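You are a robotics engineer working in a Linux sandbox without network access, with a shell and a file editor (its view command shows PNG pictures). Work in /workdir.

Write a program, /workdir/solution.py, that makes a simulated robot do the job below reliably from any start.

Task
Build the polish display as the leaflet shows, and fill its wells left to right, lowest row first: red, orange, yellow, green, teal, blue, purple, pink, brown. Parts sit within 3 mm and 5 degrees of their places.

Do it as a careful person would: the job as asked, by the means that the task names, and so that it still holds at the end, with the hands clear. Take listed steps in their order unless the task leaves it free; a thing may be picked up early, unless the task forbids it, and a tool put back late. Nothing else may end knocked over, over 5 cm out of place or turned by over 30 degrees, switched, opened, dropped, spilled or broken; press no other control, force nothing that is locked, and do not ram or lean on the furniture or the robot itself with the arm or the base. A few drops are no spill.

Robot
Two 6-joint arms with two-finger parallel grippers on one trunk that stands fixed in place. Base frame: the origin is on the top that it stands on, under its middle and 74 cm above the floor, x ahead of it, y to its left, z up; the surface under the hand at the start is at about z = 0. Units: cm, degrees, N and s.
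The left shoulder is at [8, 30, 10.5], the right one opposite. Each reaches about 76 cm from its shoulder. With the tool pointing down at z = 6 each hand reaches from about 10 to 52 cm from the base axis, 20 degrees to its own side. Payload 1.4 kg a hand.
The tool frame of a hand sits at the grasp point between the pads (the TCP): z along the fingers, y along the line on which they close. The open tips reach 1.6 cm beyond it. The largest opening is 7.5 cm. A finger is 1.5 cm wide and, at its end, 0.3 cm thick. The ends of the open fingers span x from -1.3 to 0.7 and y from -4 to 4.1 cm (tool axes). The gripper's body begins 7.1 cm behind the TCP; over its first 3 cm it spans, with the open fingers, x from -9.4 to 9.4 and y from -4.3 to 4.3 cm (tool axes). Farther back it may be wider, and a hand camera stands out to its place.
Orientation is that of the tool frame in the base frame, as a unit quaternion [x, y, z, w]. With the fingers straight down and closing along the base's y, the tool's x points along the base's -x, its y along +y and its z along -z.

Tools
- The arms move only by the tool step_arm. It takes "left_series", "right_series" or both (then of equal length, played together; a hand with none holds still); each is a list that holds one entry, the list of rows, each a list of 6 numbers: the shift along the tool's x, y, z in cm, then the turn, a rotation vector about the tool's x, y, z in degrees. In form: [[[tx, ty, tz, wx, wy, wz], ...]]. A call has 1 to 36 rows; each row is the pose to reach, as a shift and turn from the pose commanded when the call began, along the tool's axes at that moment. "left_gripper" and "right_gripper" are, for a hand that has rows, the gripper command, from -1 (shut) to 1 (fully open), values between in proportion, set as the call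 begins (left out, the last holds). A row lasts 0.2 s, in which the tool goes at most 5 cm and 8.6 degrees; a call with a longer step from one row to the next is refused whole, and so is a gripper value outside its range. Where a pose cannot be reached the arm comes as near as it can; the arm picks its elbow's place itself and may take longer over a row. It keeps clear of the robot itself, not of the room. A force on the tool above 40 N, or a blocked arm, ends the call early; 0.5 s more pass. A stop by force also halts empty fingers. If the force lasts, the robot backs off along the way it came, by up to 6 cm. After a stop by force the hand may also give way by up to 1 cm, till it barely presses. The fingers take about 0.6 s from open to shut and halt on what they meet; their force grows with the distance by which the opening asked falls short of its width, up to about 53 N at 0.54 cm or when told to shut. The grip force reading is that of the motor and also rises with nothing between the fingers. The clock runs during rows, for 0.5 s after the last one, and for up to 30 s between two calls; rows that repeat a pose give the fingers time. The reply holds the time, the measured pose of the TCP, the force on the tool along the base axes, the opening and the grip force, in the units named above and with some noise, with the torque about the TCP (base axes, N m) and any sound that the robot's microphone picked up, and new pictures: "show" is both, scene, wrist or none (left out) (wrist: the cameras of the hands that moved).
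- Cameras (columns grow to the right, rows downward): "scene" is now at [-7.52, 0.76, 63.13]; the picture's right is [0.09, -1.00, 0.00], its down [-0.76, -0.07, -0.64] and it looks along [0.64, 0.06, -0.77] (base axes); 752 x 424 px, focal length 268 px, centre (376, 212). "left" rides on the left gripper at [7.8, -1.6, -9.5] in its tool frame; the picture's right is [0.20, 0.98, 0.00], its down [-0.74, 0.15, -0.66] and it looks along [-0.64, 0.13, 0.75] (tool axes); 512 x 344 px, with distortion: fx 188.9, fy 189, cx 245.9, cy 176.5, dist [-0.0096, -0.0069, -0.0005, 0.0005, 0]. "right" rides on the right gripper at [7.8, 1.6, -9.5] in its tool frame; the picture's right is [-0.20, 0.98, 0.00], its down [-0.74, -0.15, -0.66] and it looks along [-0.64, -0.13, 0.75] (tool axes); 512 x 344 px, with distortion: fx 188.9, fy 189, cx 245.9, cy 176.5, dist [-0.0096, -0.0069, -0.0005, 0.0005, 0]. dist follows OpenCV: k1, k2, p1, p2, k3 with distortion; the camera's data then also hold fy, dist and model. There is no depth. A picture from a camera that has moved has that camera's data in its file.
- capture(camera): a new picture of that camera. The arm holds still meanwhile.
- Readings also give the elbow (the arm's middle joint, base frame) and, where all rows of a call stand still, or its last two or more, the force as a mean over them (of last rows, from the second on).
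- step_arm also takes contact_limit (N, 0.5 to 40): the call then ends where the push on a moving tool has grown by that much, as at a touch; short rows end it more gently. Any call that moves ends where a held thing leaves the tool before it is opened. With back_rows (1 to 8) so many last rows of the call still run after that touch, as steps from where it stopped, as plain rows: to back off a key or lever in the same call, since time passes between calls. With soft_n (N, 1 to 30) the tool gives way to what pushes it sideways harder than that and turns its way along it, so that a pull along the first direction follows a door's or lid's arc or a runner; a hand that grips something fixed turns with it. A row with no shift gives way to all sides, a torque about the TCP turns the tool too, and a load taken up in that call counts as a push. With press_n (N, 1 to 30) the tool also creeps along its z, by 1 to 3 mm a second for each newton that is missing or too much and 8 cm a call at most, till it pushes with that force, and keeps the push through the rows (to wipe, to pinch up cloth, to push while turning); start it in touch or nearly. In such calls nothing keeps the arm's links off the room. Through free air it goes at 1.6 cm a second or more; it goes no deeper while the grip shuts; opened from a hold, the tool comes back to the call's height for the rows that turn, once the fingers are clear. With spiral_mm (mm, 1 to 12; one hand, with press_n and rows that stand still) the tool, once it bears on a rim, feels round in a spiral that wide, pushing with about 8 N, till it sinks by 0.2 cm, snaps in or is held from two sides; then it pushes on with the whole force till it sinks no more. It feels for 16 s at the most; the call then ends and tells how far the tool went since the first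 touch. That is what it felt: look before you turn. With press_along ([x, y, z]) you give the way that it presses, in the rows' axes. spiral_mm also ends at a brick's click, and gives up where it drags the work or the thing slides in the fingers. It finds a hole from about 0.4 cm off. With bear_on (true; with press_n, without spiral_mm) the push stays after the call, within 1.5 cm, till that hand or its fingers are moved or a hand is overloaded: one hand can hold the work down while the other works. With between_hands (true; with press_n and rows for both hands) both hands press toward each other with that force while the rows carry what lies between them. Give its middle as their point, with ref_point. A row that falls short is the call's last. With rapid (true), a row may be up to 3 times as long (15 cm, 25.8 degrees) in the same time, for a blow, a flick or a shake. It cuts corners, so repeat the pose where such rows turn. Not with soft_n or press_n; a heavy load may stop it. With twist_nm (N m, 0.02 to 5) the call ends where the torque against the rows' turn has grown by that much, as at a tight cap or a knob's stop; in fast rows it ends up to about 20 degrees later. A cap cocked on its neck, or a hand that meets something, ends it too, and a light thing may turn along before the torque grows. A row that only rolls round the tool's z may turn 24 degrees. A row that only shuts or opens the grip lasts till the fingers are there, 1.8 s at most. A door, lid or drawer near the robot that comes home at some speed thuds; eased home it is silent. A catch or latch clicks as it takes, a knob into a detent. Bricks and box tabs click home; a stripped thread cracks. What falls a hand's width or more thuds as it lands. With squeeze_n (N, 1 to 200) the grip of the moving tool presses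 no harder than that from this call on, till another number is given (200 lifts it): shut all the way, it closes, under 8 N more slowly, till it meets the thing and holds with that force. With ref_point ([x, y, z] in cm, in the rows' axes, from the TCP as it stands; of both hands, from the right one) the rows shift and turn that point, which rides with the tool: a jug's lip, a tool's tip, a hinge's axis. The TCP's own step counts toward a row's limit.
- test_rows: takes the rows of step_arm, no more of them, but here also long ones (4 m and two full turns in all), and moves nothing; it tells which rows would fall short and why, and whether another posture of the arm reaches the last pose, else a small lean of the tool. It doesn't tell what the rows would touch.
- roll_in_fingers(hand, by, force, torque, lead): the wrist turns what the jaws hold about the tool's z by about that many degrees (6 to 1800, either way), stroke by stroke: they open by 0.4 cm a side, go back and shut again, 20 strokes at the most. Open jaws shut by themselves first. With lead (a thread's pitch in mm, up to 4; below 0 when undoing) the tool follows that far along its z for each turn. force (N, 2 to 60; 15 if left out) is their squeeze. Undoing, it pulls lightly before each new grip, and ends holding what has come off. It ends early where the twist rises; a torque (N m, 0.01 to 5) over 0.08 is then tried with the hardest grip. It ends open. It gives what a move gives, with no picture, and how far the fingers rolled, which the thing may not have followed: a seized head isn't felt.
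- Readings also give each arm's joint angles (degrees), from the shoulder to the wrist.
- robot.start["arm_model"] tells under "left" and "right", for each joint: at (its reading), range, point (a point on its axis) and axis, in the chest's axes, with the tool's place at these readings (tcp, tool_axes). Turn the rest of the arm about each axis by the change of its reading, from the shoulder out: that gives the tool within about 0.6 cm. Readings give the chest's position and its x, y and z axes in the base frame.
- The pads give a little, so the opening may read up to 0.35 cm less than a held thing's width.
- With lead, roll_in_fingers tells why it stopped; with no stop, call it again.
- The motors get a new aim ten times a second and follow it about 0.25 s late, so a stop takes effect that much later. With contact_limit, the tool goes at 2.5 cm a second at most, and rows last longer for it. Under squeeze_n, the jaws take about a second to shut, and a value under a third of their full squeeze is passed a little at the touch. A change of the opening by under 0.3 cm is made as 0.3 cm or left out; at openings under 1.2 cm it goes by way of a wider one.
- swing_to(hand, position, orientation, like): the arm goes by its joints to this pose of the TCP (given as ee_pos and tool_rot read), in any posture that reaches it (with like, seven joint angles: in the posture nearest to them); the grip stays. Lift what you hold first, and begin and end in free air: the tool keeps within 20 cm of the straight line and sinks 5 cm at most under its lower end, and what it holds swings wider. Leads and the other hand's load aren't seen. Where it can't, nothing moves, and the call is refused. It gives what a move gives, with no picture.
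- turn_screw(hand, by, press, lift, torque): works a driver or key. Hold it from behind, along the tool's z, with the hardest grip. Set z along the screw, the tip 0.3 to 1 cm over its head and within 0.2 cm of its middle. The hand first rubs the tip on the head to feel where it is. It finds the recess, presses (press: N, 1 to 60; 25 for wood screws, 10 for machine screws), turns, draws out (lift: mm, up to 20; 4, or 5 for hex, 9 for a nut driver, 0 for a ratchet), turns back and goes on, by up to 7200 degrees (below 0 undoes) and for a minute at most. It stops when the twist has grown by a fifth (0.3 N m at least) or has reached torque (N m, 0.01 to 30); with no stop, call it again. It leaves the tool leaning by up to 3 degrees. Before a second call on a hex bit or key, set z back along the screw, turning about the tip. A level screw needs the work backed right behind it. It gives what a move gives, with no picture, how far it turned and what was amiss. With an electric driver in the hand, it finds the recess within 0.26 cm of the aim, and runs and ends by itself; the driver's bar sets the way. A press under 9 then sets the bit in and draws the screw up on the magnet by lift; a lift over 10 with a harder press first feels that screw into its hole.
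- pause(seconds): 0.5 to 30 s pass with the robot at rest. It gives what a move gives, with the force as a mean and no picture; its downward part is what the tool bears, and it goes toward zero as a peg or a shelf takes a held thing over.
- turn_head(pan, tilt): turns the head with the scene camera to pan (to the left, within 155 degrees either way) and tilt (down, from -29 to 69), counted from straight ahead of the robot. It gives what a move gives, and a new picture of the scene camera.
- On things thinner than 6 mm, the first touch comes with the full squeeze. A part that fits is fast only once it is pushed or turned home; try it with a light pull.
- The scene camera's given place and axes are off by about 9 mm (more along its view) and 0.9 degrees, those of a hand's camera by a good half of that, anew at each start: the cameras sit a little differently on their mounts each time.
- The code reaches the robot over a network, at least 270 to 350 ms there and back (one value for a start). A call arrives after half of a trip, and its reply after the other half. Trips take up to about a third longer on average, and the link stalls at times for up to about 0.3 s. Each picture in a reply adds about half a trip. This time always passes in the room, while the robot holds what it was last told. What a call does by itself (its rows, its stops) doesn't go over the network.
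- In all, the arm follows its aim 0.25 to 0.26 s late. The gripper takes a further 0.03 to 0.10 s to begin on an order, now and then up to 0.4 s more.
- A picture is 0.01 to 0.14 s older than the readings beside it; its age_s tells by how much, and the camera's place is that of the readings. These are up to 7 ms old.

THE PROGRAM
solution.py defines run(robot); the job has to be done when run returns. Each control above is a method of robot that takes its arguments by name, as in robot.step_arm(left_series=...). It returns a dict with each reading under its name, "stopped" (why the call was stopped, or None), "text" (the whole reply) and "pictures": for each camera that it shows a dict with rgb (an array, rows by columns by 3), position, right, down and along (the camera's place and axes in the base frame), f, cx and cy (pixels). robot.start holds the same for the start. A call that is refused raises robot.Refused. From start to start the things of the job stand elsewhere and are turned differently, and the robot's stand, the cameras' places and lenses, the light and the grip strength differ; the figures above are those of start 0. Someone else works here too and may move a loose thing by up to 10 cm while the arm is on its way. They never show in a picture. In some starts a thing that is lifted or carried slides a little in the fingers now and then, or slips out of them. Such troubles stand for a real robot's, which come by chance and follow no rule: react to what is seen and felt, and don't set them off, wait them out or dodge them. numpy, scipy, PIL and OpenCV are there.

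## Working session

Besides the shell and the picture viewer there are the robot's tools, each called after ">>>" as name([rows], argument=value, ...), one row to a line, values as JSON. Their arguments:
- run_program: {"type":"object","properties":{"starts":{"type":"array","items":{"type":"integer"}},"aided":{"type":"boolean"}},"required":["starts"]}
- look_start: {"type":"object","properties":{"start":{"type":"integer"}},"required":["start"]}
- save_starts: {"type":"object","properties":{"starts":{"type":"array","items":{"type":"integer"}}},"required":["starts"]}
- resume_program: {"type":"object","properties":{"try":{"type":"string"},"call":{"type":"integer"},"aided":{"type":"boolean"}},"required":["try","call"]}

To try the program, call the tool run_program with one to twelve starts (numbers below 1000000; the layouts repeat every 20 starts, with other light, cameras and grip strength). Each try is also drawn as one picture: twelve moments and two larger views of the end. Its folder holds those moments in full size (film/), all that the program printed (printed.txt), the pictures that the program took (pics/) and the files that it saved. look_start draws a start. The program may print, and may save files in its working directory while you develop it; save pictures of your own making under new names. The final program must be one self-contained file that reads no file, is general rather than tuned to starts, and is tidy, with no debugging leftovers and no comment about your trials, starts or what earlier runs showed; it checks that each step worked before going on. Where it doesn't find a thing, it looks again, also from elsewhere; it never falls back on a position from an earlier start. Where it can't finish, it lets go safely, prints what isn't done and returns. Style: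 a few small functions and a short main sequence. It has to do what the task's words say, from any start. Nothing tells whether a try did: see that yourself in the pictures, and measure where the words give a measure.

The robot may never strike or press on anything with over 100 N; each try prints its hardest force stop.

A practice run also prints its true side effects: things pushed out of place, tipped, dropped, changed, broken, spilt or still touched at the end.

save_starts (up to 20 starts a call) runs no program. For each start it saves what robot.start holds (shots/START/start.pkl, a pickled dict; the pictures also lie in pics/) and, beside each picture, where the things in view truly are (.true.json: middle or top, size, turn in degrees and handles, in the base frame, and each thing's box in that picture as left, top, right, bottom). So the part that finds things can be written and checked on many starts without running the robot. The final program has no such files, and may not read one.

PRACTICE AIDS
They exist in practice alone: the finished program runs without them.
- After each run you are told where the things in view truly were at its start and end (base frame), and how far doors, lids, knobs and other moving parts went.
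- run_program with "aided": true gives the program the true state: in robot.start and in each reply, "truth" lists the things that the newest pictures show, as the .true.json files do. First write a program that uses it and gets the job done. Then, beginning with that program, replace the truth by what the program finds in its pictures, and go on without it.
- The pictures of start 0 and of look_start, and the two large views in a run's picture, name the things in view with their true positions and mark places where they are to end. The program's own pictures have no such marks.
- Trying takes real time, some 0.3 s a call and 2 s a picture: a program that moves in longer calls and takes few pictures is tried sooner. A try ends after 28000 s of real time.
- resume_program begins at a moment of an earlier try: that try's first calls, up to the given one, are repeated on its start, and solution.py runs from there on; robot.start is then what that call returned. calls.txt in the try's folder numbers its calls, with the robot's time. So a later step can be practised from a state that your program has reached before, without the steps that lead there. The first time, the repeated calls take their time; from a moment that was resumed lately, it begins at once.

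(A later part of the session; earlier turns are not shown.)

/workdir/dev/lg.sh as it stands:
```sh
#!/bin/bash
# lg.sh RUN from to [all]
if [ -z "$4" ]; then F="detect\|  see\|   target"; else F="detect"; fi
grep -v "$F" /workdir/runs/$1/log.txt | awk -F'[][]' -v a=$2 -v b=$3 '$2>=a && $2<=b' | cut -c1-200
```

```bash
cd /workdir; ls; cat dev/build.sh; wc -l dev/src/*
```

```text
dev
pics
runs
shots
solution.py
start0
state_055_start138_66.pkl
tab.py
#!/bin/bash
# build.sh [extra files] -> solution.py
cd /workdir; python3 - dev/src/*.py "$@" <<'P'
import sys,ast
s='\n\n\n'.join(open(f).read().strip('\n') for f in sys.argv[1:])+'\n'; ast.parse(s); open('solution.py','w').write(s)
P
   124 dev/src/10_poses.py
   161 dev/src/20_shapes.py
   114 dev/src/25_kinds.py
   210 dev/src/30_vision.py
   204 dev/src/40_world.py
   242 dev/src/50_robot.py
   165 dev/src/60_plan.py
   149 dev/src/65_grips.py
   275 dev/src/70_skills.py
   209 dev/src/80_search.py
    65 dev/src/90_main.py
  1918 total
```

```bash
cd /workdir; dev/build.sh dev/x_dbg.py; cat dev/src/70_skills.py dev/src/90_main.py
```

```text
# ---------------------------------------------------------------- handling the parts

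def creep(arm, tool, thing, least):
    """Takes the open hand straight to a pose at a thing, if the way is free, and stops at a touch."""
    joints = arm.solve(np.array(between(arm.pose(), tool)))
    solids = surroundings(arm, min(TRAY_TOP, thing.lowest()))
    room = room_at(arm, np.vstack([arm.true_joints(), joints]), solids, arm.opening)
    if arm.joint_room(joints).min() < 0 or room.min() < min(room[0] - .1, least):
        raise Trouble(f'that grip no longer fits the {thing.name}')
    arm.play(joints, contact_limit=12)


def close_in(arm, thing, grip):
    """Brings the open fingers round a thing, checking on the way that it is still there, and shuts them."""
    world, way = arm.world, arm.solve(approach(arm, thing.pose() @ grip['pose']))
    make_way(world.other(arm), np.vstack([arm.solids(joints) for joints in way[::4]]))
    travel(arm, way[-1], grip['width'] + 2 * grip['gap'])
    stand_off = arm.pose()
    try:
        for step in range(5):
            share, count = world.look(world.arms if thing.parent in world.arms else [arm], thing)
            if share < (.35 if step < 2 else .2) and count > 30:
                world.lose(thing)
                raise Trouble(f'the {thing.name} is not where it was')
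            tool = thing.pose() @ grip['pose']
            if step == 4 or apart(arm.pose(), tool)[0] < .15:
                break
            creep(arm, tool @ APPROACH[0 if step else 4], thing, grip['gap'] - .8)
        if apart(arm.pose(), tool)[0] > .5:
            raise Trouble(f'the fingers met something at the {thing.name}')
        arm.set_opening(0)
        if not -.45 < arm.opening - grip['width'] < .25:
            arm.set_opening(max(arm.opening, grip['width']) + 2 * grip['gap'])
            raise Trouble(f'the fingers missed the {thing.name}')
    except Trouble:
        arm.move(stand_off)
        raise


def lift_off(arm):
    """Lifts the held thing; if it is cocked on the display it is levelled first, or it would jam and take other parts along."""
    thing, tool = arm.held, arm.pose()
    tilt = np.cross(thing.pose()[:3, 2], Z)
    if thing.lowest() > FOOT_TOP and thing.pose()[2, 2] > .98:
        level = about(thing.middle(), to_pose(np.r_[0, 0, 10 * norm(tilt), tilt])) @ tool
        if arm.joint_room(arm.solve(level)) > 0:
            arm.follow(between(tool, level, .3, 1), pressing=arm.pressing)
    if not arm.move(lift(arm, arm.pose(), (2, 2.7, 4))[-1]):
        raise Trouble(f'the {thing.name} is stuck')


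def pick(thing, arm, grip):
    close_in(arm, thing, grip)
    if thing.kind is PANELS and thing.pose()[2, 2] > .9 and not thing.tumbled:
        arm.world.furniture.append(planes(apply(thing.pose(), corners(RACK))))
    arm.hold(thing, grip)
    lift_off(arm)


def let_go(arm, room):
    arm.release()
    arm.set_opening(arm.grip['width'] + 2 * room)
    arm.move(approach(arm, arm.pose())[-1])


def put_down(arm, n=8000):
    """Sets the held thing on a free spot, as near to the front of the foot and as upright as the grip allows.
    One that is lost from sight may hang lower than it seems, so it is carried high."""
    world, thing = arm.world, arm.held
    heights = (2.6, 4) if thing.found else (2.6, 4, 7, 10, 13, 16)
    travel(world.other(arm), REST[-arm.side])
    if not thing.found:
        arm.move(lift(arm, arm.pose(), heights)[-1])
    (x, y), slant = RANDOM.normal(size=(2, n)) * ((4,), (10,)), np.maximum(RANDOM.uniform(-90, 60, n), 0)
    rests = np.array(thing.kind.rests)[RANDOM.integers(len(thing.kind.rests), size=n)]
    yaws = turn(Z, RANDOM.uniform(0, 360, (2, n)))
    places = world.foot.pose() @ shift(x - 18, y) @ yaws[0] @ turn(X, slant) @ yaws[1] @ rests
    places[:, 2, 3] -= apply(places, np.vstack([corners(b) for b in thing.shape.boxes]))[..., 2].min(1)
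    tools = places @ inv(thing.local)
    cost = strain(arm, np.concatenate([approach(arm, tools), lift(arm, tools, heights)], 1), arm.opening + 2 * FINGER_GAP, obstacles(arm, floor=0), 0)
    cost[clearance([(thing.shape, places)], obstacles(arm, floor=-9)) < 1] = np.inf
    best = (cost + .3 * np.hypot(x, y) + slant + 20 * (slant > 0) - 5 * places[:, 2, 2]).argmin()
    if cost[best] == np.inf:
        raise Trouble(f'no room to put the {thing.name} down')
    travel(arm, arm.solve(lift(arm, tools[best], heights)[-1]))
    world.look([arm], thing)
    arm.move(shift(z=-.2) @ places[best] @ inv(thing.local), contact_limit=10)
    thing.loosen(spread(.2, 2))
    let_go(arm, FINGER_GAP)
    if slant[best] or not thing.found:
        world.lose(thing)


def hole_darkness(arm, underside, n=60000):
    """Shows a face of the held bar to the head's camera; tells by what share it is darker where the holes would be than
    beside them, or None if it can't be shown."""
    world, thing, eye = arm.world, arm.held, arm.world.head.pose()[:3, 3]
    spots = apply(underside, [[(0, y + off, 0) for off in np.arange(-2, 2.1, .2)] for y in (-SLOT_Y, SLOT_Y)])
    joints = RANDOM.uniform(JOINT_LOW, JOINT_HIGH, (n, 6))
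    faces = arm.frames(joints)[6] @ thing.local @ underside
    facing = (unit(faces[:, :3, 3] - eye) * faces[:, :3, 2]).sum(1)
    joints = joints[(facing > .75) & (norm(faces[:, :3, 3] - (24, 0, 28), axis=1) < 20) & (arm.joint_room(joints) > 5)]
    joints = joints[room_at(arm, joints, obstacles(arm), arm.opening, load_of(arm)) > 2.9]

    def in_view(q):
        points = apply(arm.frames(q)[6] @ thing.local, spots)
        return points[~hidden(eye, points.reshape(-1, 3), grown(arm.solids(q), .3)).reshape(2, -1).any(1)]

    if not len(joints):
        return None
    travel(world.other(arm), REST[-arm.side])
    travel(arm, max(joints, key=lambda q: len(in_view(q)) - norm(q - arm.true_joints()) / 200))
    x, y, _ = thing.middle() - eye
    picture, points = overview(world, np.arctan2(y, x) / DEG), in_view(arm.true_joints())
    if not len(points):
        return None
    light = sample(picture.rgb.max(2), picture.project(apply(inv(picture.camera.pose()), points)))
    return 1 - (light[:, 4:-4] / np.minimum(light[:, :-8], light[:, 8:])).min(1).mean()


def find_underside(arm):
    """Finds out which way up a bar is held that may have tumbled."""
    thing, scores = arm.held, []
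    rolls = about(thing.shape.middle, turn(Y, LIKE_ROLLS[thing.kind]))
    for roll in rolls:
        darkness = hole_darkness(arm, roll)
        scores.append(.3 if darkness is None else darkness)
        if scores[-1] > .4:
            break
    roll = rolls[np.argmax(scores)]
    thing.reset(arm, thing.local @ roll, spread(.15, 1.5))
    arm.grip['pose'], thing.tumbled = inv(roll) @ arm.grip['pose'], False


def hand_over(giver, joints, grip):
    thing, taker = giver.held, giver.world.other(giver)
    make_way(taker, np.vstack([giver.solids(joints), thing.shape.planes @ inv(giver.frames(joints)[6] @ thing.local)]))
    travel(giver, joints)
    close_in(taker, thing, grip)
    taker.hold(thing, grip)
    let_go(giver, FINGER_GAP)


def site(world, seat):
    """Where a seat is now: the display sways a little, so it goes by the parts that carry the seat."""
    seated = world.display()[1:]
    carriers = [thing for thing in seated if thing.kind is SHELVES and norm(thing.seat[[0, 2], 3] - seat[[0, 2], 3]) < 1]
    carriers = carriers or [thing for thing in seated if thing.kind is PANELS and seat[2, 3] > FOOT_TOP]
    offsets = [apply(thing.local @ inv(thing.seat), seat[:3, 3]) - seat[:3, 3] for thing in carriers]
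    return world.foot.pose() @ shift(*np.mean(offsets or [(0, 0, 0)], axis=0)) @ seat


def misfit(world, thing, seat):
    """How far a thing's underside is off a seat, sideways and upward, and by how many degrees it is turned."""
    errors = inv(site(world, seat)) @ thing.pose() @ turn(Z, np.arange(0, 360, thing.kind.span))
    error = errors[errors[:, 0, 0].argmax()]
    base = corners(thing.shape.bounds)[::2]
    moves = apply(error, base) - base
    return norm(moves[:, :2], axis=1).max(), moves[:, 2].max(), apart(error, np.eye(4))[1]


def watch(arm, thing, place, keep_clear):
    """Brings an idle arm's camera to where it sees a thing at a place, and the display."""
    world = arm.world
    marks = sorted(world.display()[1:], key=lambda part: norm(part.middle() - place[:3, 3]))[:2] or [world.foot]
    targets = [(thing.shape, place)] + [(t.shape, t.pose()) for t in marks]
    view = find_view(arm, targets, place[:3, 3], np.vstack([world.solids(marks + [thing]), grown(keep_clear, .5)]))
    if view is not None:
        travel(arm, view)


def line_up(arm, seat, way):
    """Brings the held thing to the beginning of a way into a seat, under the eyes of both hands."""
    world, thing = arm.world, arm.held
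    first, dipped, last = site(world, seat) @ way[[0, 1, -1]]
    hover = arm.solve(lift(arm, first @ inv(thing.local), (0, 1.5))[-1])
    swept = np.vstack([arm.solids(hover), arm.solids(arm.solve(last @ inv(thing.local)))])
    make_way(world.other(arm), np.vstack([swept, thing.shape.planes @ inv(first)]))
    travel(arm, hover)
    watch(world.other(arm), thing, dipped, swept)
    arm.align(spread((.2, .05, .2), (1, 2, 1)))
    gripped, seen = thing.local, False
    for step in range(5):
        seen |= world.look(world.arms, thing)[0] > SEEN
        if apart(gripped, thing.local)[1] > 10:
            raise Trouble(f'the {thing.name} slid in the fingers')
        tool = site(world, seat) @ way[0] @ inv(thing.local)
        if seen and (step == 4 or step and apart(arm.pose(), tool)[0] < .13):
            return
        arm.move(tool)
    world.lose(thing)
    raise Trouble(f'the {thing.name} is not in the fingers as expected')


def work_in(arm, seat, way):
    """Presses the held thing along a way into a seat, and looks at it."""
    world, thing = arm.world, arm.held
    nudge = shift(*RANDOM.normal(size=2) * min(.1, .05 * thing.misses))
    keys = site(world, seat) @ nudge @ way @ inv(thing.local)
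    arm.follow([T for pair in zip(keys, keys[1:]) for T in between(*pair, .25, 1.5)], pressing=True, contact_limit=25)
    for part in world.display()[1:]:
        part.loosen(spread((0, .1, 0), (.5, 0, 0)) if part.kind is PANELS else spread((0, .15, 0), 0))
    thing.loosen(spread((.15, .03, .15), (1.5, 2.5, 1.5)), arm.pose())
    return world.look(world.arms, thing)[0]


def insert(arm, seat, way):
    """Works the held thing into its seat, and lets go once it is in."""
    world, thing = arm.world, arm.held
    line_up(arm, seat, way)
    work_in(arm, seat, way)
    sideways, upward, _ = misfit(world, thing, seat)
    if sideways > .8 or upward > .55 + max(0, way[-1, 2, 3]):
        lift_off(arm)
        raise Trouble(f'the {thing.name} did not go in')
    let_go(arm, RELEASE_GAP)
    for part in world.display()[1:]:
        part.reset(world.foot, part.seat, seated_doubt(part))
    confirm(world, thing, seat)


def confirm(world, thing, seat):
    """Checks that a thing sits on its seat, and takes it to be there from now on."""
    thing.reset(world.foot, inv(world.foot.pose()) @ site(world, seat), spread(.06, .4))
    for arm, needed in zip((None, *world.arms), (.6, .58, .52)):
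        if arm:
            watch(arm, thing, thing.pose(), world.other(arm).solids())
        share = world.look(world.arms, thing, good=.9)[0]
        sideways, upward, degrees = misfit(world, thing, seat)
        if share > needed and max(sideways, upward) < .28 and degrees < 4:
            thing.seat = seat
            return thing.reset(world.foot, seat, seated_doubt(thing))
    thing.attach(world.ground)
    if share <= needed:
        world.lose(thing)
    raise Trouble(f'the {thing.name} does not sit right')


def seated_doubt(thing):
    return spread((.03, .03, .02), (.3, .05, .15)) if thing.kind is PANELS else spread((.04, .04 + .005 * thing.seat[2, 3], .02), .3)


def fetch(world, thing, seat):
    """Picks a thing up, or else a bottle that is in its way."""
    for gap in (FINGER_GAP, TIGHT_GAP):
        plan = plan_pick(world, thing, seat, gap)
        if plan:
            return pick(thing, *plan)
        blocker = find_blocker(world, thing, seat, gap)
        plan = blocker and plan_pick(world, blocker, seat, gap)
        if plan:
            pick(blocker, *plan)
            raise Trouble(f'the {blocker.name} has to make way for the {thing.name}')
    raise Trouble(f'no grip fits the {thing.name}')


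def advance(world, thing, seat):
    """Takes the next step toward getting a thing on its seat."""
    arm = thing.parent
    if arm not in world.arms:
        fell_home = thing.hint is not None and norm(thing.hint - apply(site(world, seat), thing.shape.middle)) < 1.2
        thing.hint = None
        return confirm(world, thing, seat) if fell_home else fetch(world, thing, seat)
    if thing.tumbled and thing.kind in LIKE_ROLLS:
        return find_underside(arm)
    held = np.array([arm.grip], GRIP)
    held['pose'] = inv(thing.local)
    costs = inserting_costs(arm, thing, held, seat, .2)[0]
    if costs.min() < np.inf:
        return insert(arm, seat, thing.kind.ways[(costs + RANDOM.uniform(0, thing.misses, len(costs))).argmin()])
    plan = plan_handover(arm, held[0], thing, inserting_table(world, thing, seat))
    if plan:
        return hand_over(arm, *plan)
    put_down(arm)
    raise Trouble(f'that grip cannot bring the {thing.name} to its seat')
# ---------------------------------------------------------------- the job

TRIES = 10


def list_steps(world):
    """The leaflet's steps in their order, each as the parts that can go on a seat, and that seat on the foot."""
    world.add('leaflet', LEAFLETS, 'white')
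    world.foot = world.add('foot', FEET, 'white')
    panels = [world.add('side panel', PANELS, 'black') for _ in range(2)]
    shelves = [world.add('shelf', SHELVES, 'white') for _ in range(3)]
    rail, *rows, top = (shift(x, 0, SLOT_FLOOR + height) for _, _, height, x, _, _ in STEPS)
    wells = [row @ shift(0, y, WELL_FLOOR) for row in rows for y in WELL_Y]
    return ([(panels, shift(0, y, SLOT_FLOOR)) for y in (SLOT_Y, -SLOT_Y)] + [(shelves, row) for row in rows]
            + [([world.add('rail', RAILS, 'gold')], rail)]
            + [([world.add(colour + ' bottle', BOTTLES, colour, 'gold')], well) for colour, well in zip(COLOURS, wells)]
            + [([world.add('header', HEADERS, 'rose')], top)])


def install(world, things, seat):
    """Gets one of these things on the seat, and tries again after each trouble."""
    troubles = 0
    while not any(thing.seat is seat for thing in things):
        loose = [thing for thing in things if thing.seat is None]
        thing = loose[0]
        try:
            for arm in world.arms:
                if arm.held and not (arm.held.found and arm.held in loose):
                    put_down(arm)
            if world.stale or not any(thing.found for thing in loose):
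                search(world)
            thing = min(loose, key=lambda t: (not t.found, t.parent not in world.arms, t.middle()[1] + 10 * t.misses - 150 * t.tumbled))
            if not thing.found:
                raise Trouble(f'the {thing.name} is nowhere to be seen')
            advance(world, thing, seat)
        except (Trouble, world.robot.Refused) as trouble:
            thing.misses, troubles = thing.misses + 1, troubles + 1
            if troubles == TRIES:
                raise Trouble(trouble)
            print(f'Trying again: {trouble}.')


def clear_hands(world):
    for arm in world.arms:
        if arm.held:
            put_down(arm)
    for arm in world.arms:
        travel(arm, REST[arm.side])


def run(robot):
    world = World(robot)
    steps = list_steps(world)
    try:
        survey(world)
        for things, seat in steps:
            install(world, things, seat)
    except (Trouble, robot.Refused) as trouble:
        print(f'Giving up: {trouble}.')
    try:
        clear_hands(world)
    except (Trouble, robot.Refused) as trouble:
        print(f'The hands are not parked: {trouble}.')
    missing = [thing.name for thing in world.things if thing.kind.loose and thing.seat is None]
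    print('Not in place: ' + ', '.join(missing) + '.' if missing else 'The display is built and filled.')
```

>>> run_program(starts=[136,138,148,149], aided=true)

```text
start 136: the program ran to its end; ended at 1408 s after 481 calls; force stops 0; side effects: none; picture: runs/059_start136/film.png
truly, at the start (base frame, cm): marble display foot middle [34.9, 8.1, 0.9], turned -89.0 degrees; stepped side panel middle [36.8, 49.5, 11.0], turned -95.0 degrees; stepped side panel middle [36.3, 44.1, 11.0], turned -95.0 degrees; white display shelf middle [35.0, 29.0, 1.6], turned -5.0 degrees; square red gel bottle middle [37.3, -24.2, 4.0], turned -90.0 degrees; square orange gel bottle middle [38.4, -38.6, 1.3], turned 32.0 degrees; square yellow gel bottle middle [43.3, -30.7, 4.0], turned -29.0 degrees; white display shelf middle [29.7, -9.6, 1.6], turned 173.0 degrees; square green gel bottle middle [55.6, -31.5, 1.3], turned -91.0 degrees; square teal gel bottle middle [19.9, -35.4, 3.2], turned 57.0 degrees; square blue gel bottle middle [44.5, -23.5, 4.0], turned -90.0 degrees; white display shelf middle [37.3, -17.2, 1.6], turned 0.0 degrees; square purple gel bottle middle [47.0, -10.0, 4.0], turned 119.0 degrees; square pink gel bottle middle [32.1, -24.2, 4.0], turned -90.0 degrees; square brown gel bottle middle [14.9, -13.4, 3.2], turned 23.0 degrees; gold front rail middle [35.5, 34.6, 1.7], turned -5.0 degrees
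truly, at the end (base frame, cm): marble display foot middle [34.9, 8.1, 0.9], turned -89.0 degrees; stepped side panel middle [35.0, -0.7, 10.6], turned -89.0 degrees; stepped side panel middle [34.7, 16.9, 10.6], turned -89.0 degrees; white display shelf middle [40.0, 8.2, 11.8], turned -89.0 degrees; square red gel bottle middle [29.9, 13.2, 7.8], turned 1.0 degrees; square orange gel bottle middle [30.0, 8.0, 7.8], turned -178.0 degrees; square yellow gel bottle middle [30.1, 2.8, 7.8], turned 90.0 degrees; white display shelf middle [35.0, 8.1, 8.3], turned -89.0 degrees; square green gel bottle middle [34.9, 13.3, 11.3], turned 1.0 degrees; square teal gel bottle middle [35.0, 8.1, 11.3], turned 92.0 degrees; square blue gel bottle middle [35.1, 2.9, 11.3], turned 1.0 degrees; white display shelf middle [30.0, 8.0, 4.8], turned 91.0 degrees; square purple gel bottle middle [39.9, 13.4, 14.8], turned -178.0 degrees; square pink gel bottle middle [40.0, 8.2, 14.8], turned 1.0 degrees; square brown gel bottle middle [40.1, 3.0, 14.8], turned 92.0 degrees; gold front rail middle [26.4, 7.9, 3.5], turned -89.0 degrees
[275] Trying again: the green bottle is not where it was.
[481] The display is built and filled.
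[481] seated 16 misses 1 clock 1408.3 real 826 MB 460

start 138: the program ran to its end; ended at 1455 s after 497 calls; force stops 0; side effects: none; picture: runs/059_start138/film.png
truly, at the start (base frame, cm): marble display foot middle [36.8, 10.7, 0.9], turned -91.0 degrees; stepped side panel middle [35.1, 47.8, 11.0], turned -88.0 degrees; stepped side panel middle [35.3, 42.4, 11.0], turned -88.0 degrees; white display shelf middle [36.0, 27.2, 1.6], turned 2.0 degrees; square red gel bottle middle [55.9, -14.0, 1.3], turned -168.0 degrees; square orange gel bottle middle [28.2, -37.6, 1.3], turned 170.0 degrees; square yellow gel bottle middle [55.9, -27.6, 1.3], turned 170.0 degrees; white display shelf middle [37.3, -10.0, 1.6], turned 0.0 degrees; square green gel bottle middle [40.5, -38.1, 1.3], turned -17.0 degrees; square teal gel bottle middle [16.3, -13.6, 3.2], turned 157.0 degrees; square blue gel bottle middle [39.3, -27.9, 4.0], turned 93.0 degrees; white display shelf middle [37.3, -17.2, 1.6], turned 0.0 degrees; square purple gel bottle middle [45.8, -37.2, 1.3], turned 2.0 degrees; square pink gel bottle middle [32.1, -24.2, 4.0], turned -90.0 degrees; square brown gel bottle middle [21.4, -35.3, 3.2], turned -6.0 degrees; gold front rail middle [35.7, 32.8, 1.7], turned 2.0 degrees
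truly, at the end (base frame, cm): marble display foot middle [36.8, 10.7, 0.9], turned -91.0 degrees; stepped side panel middle [36.8, 1.9, 10.6], turned -91.0 degrees; stepped side panel middle [36.9, 19.5, 10.6], turned -91.0 degrees; white display shelf middle [42.0, 10.7, 11.8], turned -91.0 degrees; square red gel bottle middle [32.0, 15.9, 7.8], turned 89.0 degrees; square orange gel bottle middle [32.0, 10.8, 7.8], turned -90.0 degrees; square yellow gel bottle middle [31.9, 5.5, 7.8], turned 89.0 degrees; white display shelf middle [37.0, 10.7, 8.3], turned 89.0 degrees; square green gel bottle middle [37.0, 15.9, 11.3], turned 90.0 degrees; square teal gel bottle middle [37.0, 10.7, 11.3], turned -90.0 degrees; square blue gel bottle middle [36.9, 5.5, 11.3], turned 180.0 degrees; white display shelf middle [32.0, 10.8, 4.8], turned 89.0 degrees; square purple gel bottle middle [42.0, 15.9, 14.8], turned 90.0 degrees; square pink gel bottle middle [42.0, 10.6, 14.8], turned -1.0 degrees; square brown gel bottle middle [42.0, 5.5, 14.8], turned 91.0 degrees; gold front rail middle [28.4, 10.8, 3.5], turned -90.0 degrees
[497] The display is built and filled.
[497] seated 16 misses 0 clock 1455.2 real 906 MB 456

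start 148: the program ran to its end; ended at 1693 s after 578 calls; force stops 0; side effects: none; picture: runs/059_start148/film.png
truly, at the start (base frame, cm): marble display foot middle [32.5, 12.2, 0.9], turned -90.0 degrees; stepped side panel middle [29.9, 49.5, 11.0], turned -86.0 degrees; stepped side panel middle [30.3, 44.1, 11.0], turned -86.0 degrees; white display shelf middle [31.3, 28.9, 1.6], turned 4.0 degrees; square red gel bottle middle [50.5, -17.1, 1.3], turned -166.0 degrees; square orange gel bottle middle [36.1, -36.5, 1.3], turned 131.0 degrees; square yellow gel bottle middle [42.7, -24.2, 4.0], turned -90.0 degrees; white display shelf middle [34.6, -8.3, 1.6], turned -6.0 degrees; square green gel bottle middle [37.5, -30.4, 4.0], turned -90.0 degrees; square teal gel bottle middle [24.9, -40.1, 3.2], turned -55.0 degrees; square blue gel bottle middle [37.5, -24.2, 4.0], turned -90.0 degrees; white display shelf middle [32.3, -17.2, 1.6], turned 0.0 degrees; square purple gel bottle middle [50.8, -30.9, 1.3], turned 175.0 degrees; square pink gel bottle middle [29.9, -24.2, 4.0], turned -179.0 degrees; square brown gel bottle middle [12.7, -15.0, 3.2], turned 57.0 degrees; gold front rail middle [30.9, 34.5, 1.7], turned 4.0 degrees
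truly, at the end (base frame, cm): marble display foot middle [32.5, 12.2, 0.9], turned -90.0 degrees; stepped side panel middle [32.5, 3.4, 10.6], turned -90.0 degrees; stepped side panel middle [32.5, 21.0, 10.6], turned -90.0 degrees; white display shelf middle [37.6, 12.2, 11.8], turned -90.0 degrees; square red gel bottle middle [27.6, 17.4, 7.8], turned 91.0 degrees; square orange gel bottle middle [27.6, 12.2, 7.8], turned -179.0 degrees; square yellow gel bottle middle [27.6, 7.0, 7.8], turned 1.0 degrees; white display shelf middle [32.6, 12.2, 8.3], turned 90.0 degrees; square green gel bottle middle [32.6, 17.4, 11.3], turned 1.0 degrees; square teal gel bottle middle [32.6, 12.2, 11.3], turned 90.0 degrees; square blue gel bottle middle [32.6, 7.0, 11.3], turned -88.0 degrees; white display shelf middle [27.6, 12.2, 4.8], turned 90.0 degrees; square purple gel bottle middle [37.6, 17.4, 14.8], turned -180.0 degrees; square pink gel bottle middle [37.6, 12.2, 14.8], turned -90.0 degrees; square brown gel bottle middle [37.6, 7.1, 14.8], turned 91.0 degrees; gold front rail middle [24.1, 12.2, 3.5], turned -90.0 degrees
[77] Trying again: the side panel is stuck.
[363] Trying again: the blue bottle slid in the fingers.
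[448] Trying again: the fingers missed the brown bottle.
[471] Trying again: the brown bottle is not in the fingers as expected.
[492] Trying again: the brown bottle is not where it was.
[520] Trying again: the brown bottle did not go in.
[578] The display is built and filled.
[578] seated 16 misses 6 clock 1692.7 real 1034 MB 469

start 149: the program ran to its end; ended at 1500 s after 501 calls; force stops 0; side effects: none; picture: runs/059_start149/film.png
truly, at the start (base frame, cm): marble display foot middle [37.5, 15.7, 0.9], turned -90.0 degrees; stepped side panel middle [33.7, 53.1, 11.0], turned -86.0 degrees; stepped side panel middle [34.1, 47.7, 11.0], turned -86.0 degrees; white display shelf middle [35.2, 32.6, 1.6], turned 4.0 degrees; square red gel bottle middle [54.8, -11.4, 1.3], turned -75.0 degrees; square orange gel bottle middle [32.1, -25.4, 4.0], turned -90.0 degrees; square yellow gel bottle middle [48.9, -27.6, 4.0], turned 72.0 degrees; white display shelf middle [37.3, -5.0, 1.6], turned 0.0 degrees; square green gel bottle middle [42.5, -25.4, 4.0], turned -90.0 degrees; square teal gel bottle middle [12.9, -18.0, 3.2], turned 156.0 degrees; square blue gel bottle middle [42.5, -19.2, 4.0], turned -90.0 degrees; white display shelf middle [37.3, -12.2, 1.6], turned 0.0 degrees; square purple gel bottle middle [37.3, -25.4, 4.0], turned -90.0 degrees; square pink gel bottle middle [32.1, -19.2, 4.0], turned -90.0 degrees; square brown gel bottle middle [15.3, -11.3, 3.2], turned -85.0 degrees; gold front rail middle [34.8, 38.1, 1.7], turned 4.0 degrees
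truly, at the end (base frame, cm): marble display foot middle [37.5, 15.7, 0.9], turned -90.0 degrees; stepped side panel middle [37.5, 6.9, 10.6], turned -90.0 degrees; stepped side panel middle [37.6, 24.5, 10.6], turned -90.0 degrees; white display shelf middle [42.6, 15.6, 11.8], turned -90.0 degrees; square red gel bottle middle [32.7, 20.9, 7.8], turned 0.0 degrees; square orange gel bottle middle [32.6, 15.7, 7.8], turned 0.0 degrees; square yellow gel bottle middle [32.6, 10.5, 7.8], turned -180.0 degrees; white display shelf middle [37.6, 15.7, 8.3], turned -91.0 degrees; square green gel bottle middle [37.7, 20.9, 11.3], turned -90.0 degrees; square teal gel bottle middle [37.6, 15.7, 11.3], turned -90.0 degrees; square blue gel bottle middle [37.6, 10.5, 11.3], turned -90.0 degrees; white display shelf middle [32.6, 15.7, 4.8], turned 90.0 degrees; square purple gel bottle middle [42.7, 20.8, 14.8], turned 1.0 degrees; square pink gel bottle middle [42.7, 15.7, 14.8], turned -1.0 degrees; square brown gel bottle middle [42.6, 10.4, 14.8], turned -1.0 degrees; gold front rail middle [29.1, 15.7, 3.5], turned -90.0 degrees
[170] Trying again: the rail slipped out of the fingers.
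[501] The display is built and filled.
[501] seated 16 misses 1 clock 1500.1 real 927 MB 591
```

```bash
cd /workdir; cp -r dev/src dev/src_059; dev/lg.sh 059_start148 430 530 | cut -c1-220 | head -120
```

```text
[435]   -> misfit [0.11 0.05 0.82] [  0.1   -0.04   0.03   0.29  -0.84 -90.2 ] T[37.6, 12.3, 14.8] y-90 t1 d[-0.22  0.51 -0.01] t0 0s
[438]   -> misfit [ 0.01 -0.03  0.01] [ 0.   -0.02 -0.03  0.01 -0.    0.01] T[37.6, 12.2, 14.8] y-90 t0 d[-0.27  0.61 -0.07] t0 0s
[438]   -> confirm OK 1s
[438]   -> plan_pick left 2.6/30@(-0.0,0.3,3.0) 1s
[438] close_in left brown bottle 2.6/30@(-0.0,0.3,3.0)
[448]   !! close_in the fingers missed the brown bottle
[448] Trying again: the fingers missed the brown bottle.
[448]   -> plan_pick left c1.4/45@(0.1,0.1,5.1) 1s
[448] close_in left brown bottle c1.4/45@(0.1,0.1,5.1)
[455]   -> close_in w 1.36 err [-0.15  0.01 -0.   -0.36  0.18 -0.04] T[12.4, -15.1, 3.2] y56 t1 d[0.2  0.49 0.27] t1 6s
[456] insert left brown bottle
[471]   !! insert the brown bottle is not in the fingers as expected
[471] Trying again: the brown bottle is not in the fingers as expected.
[471] put_down left
[479] search
[486]   -> plan_pick left 2.6/45@(-0.0,0.5,2.9) 1s
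[486] close_in left brown bottle 2.6/45@(-0.0,0.5,2.9)
[492]   !! close_in the brown bottle is not where it was
[492] Trying again: the brown bottle is not where it was.
[492] search
[499]   -> plan_pick right c1.4/45@(-0.1,-0.1,5.1) 1s
[499] close_in right brown bottle c1.4/45@(-0.1,-0.1,5.1)
[508]   -> close_in w 1.37 err [-0.04 -0.05  0.03 -0.14 -0.08  0.14] T[14.8, 11.2, 3.2] y123 t0 d[-0.25  0.7   0.05] t1 11s
[509] insert right brown bottle
[518]   -> misfit [0.24 0.92 2.93] [ 0.19  0.47  0.83  2.68 -0.96 -0.7 ] T[37.7, 7.5, 15.6] y84 t2 d[-0.12  0.43 -0.01] t2 0s
[520]   !! insert the brown bottle did not go in
[520] Trying again: the brown bottle did not go in.
[520] insert right brown bottle
```

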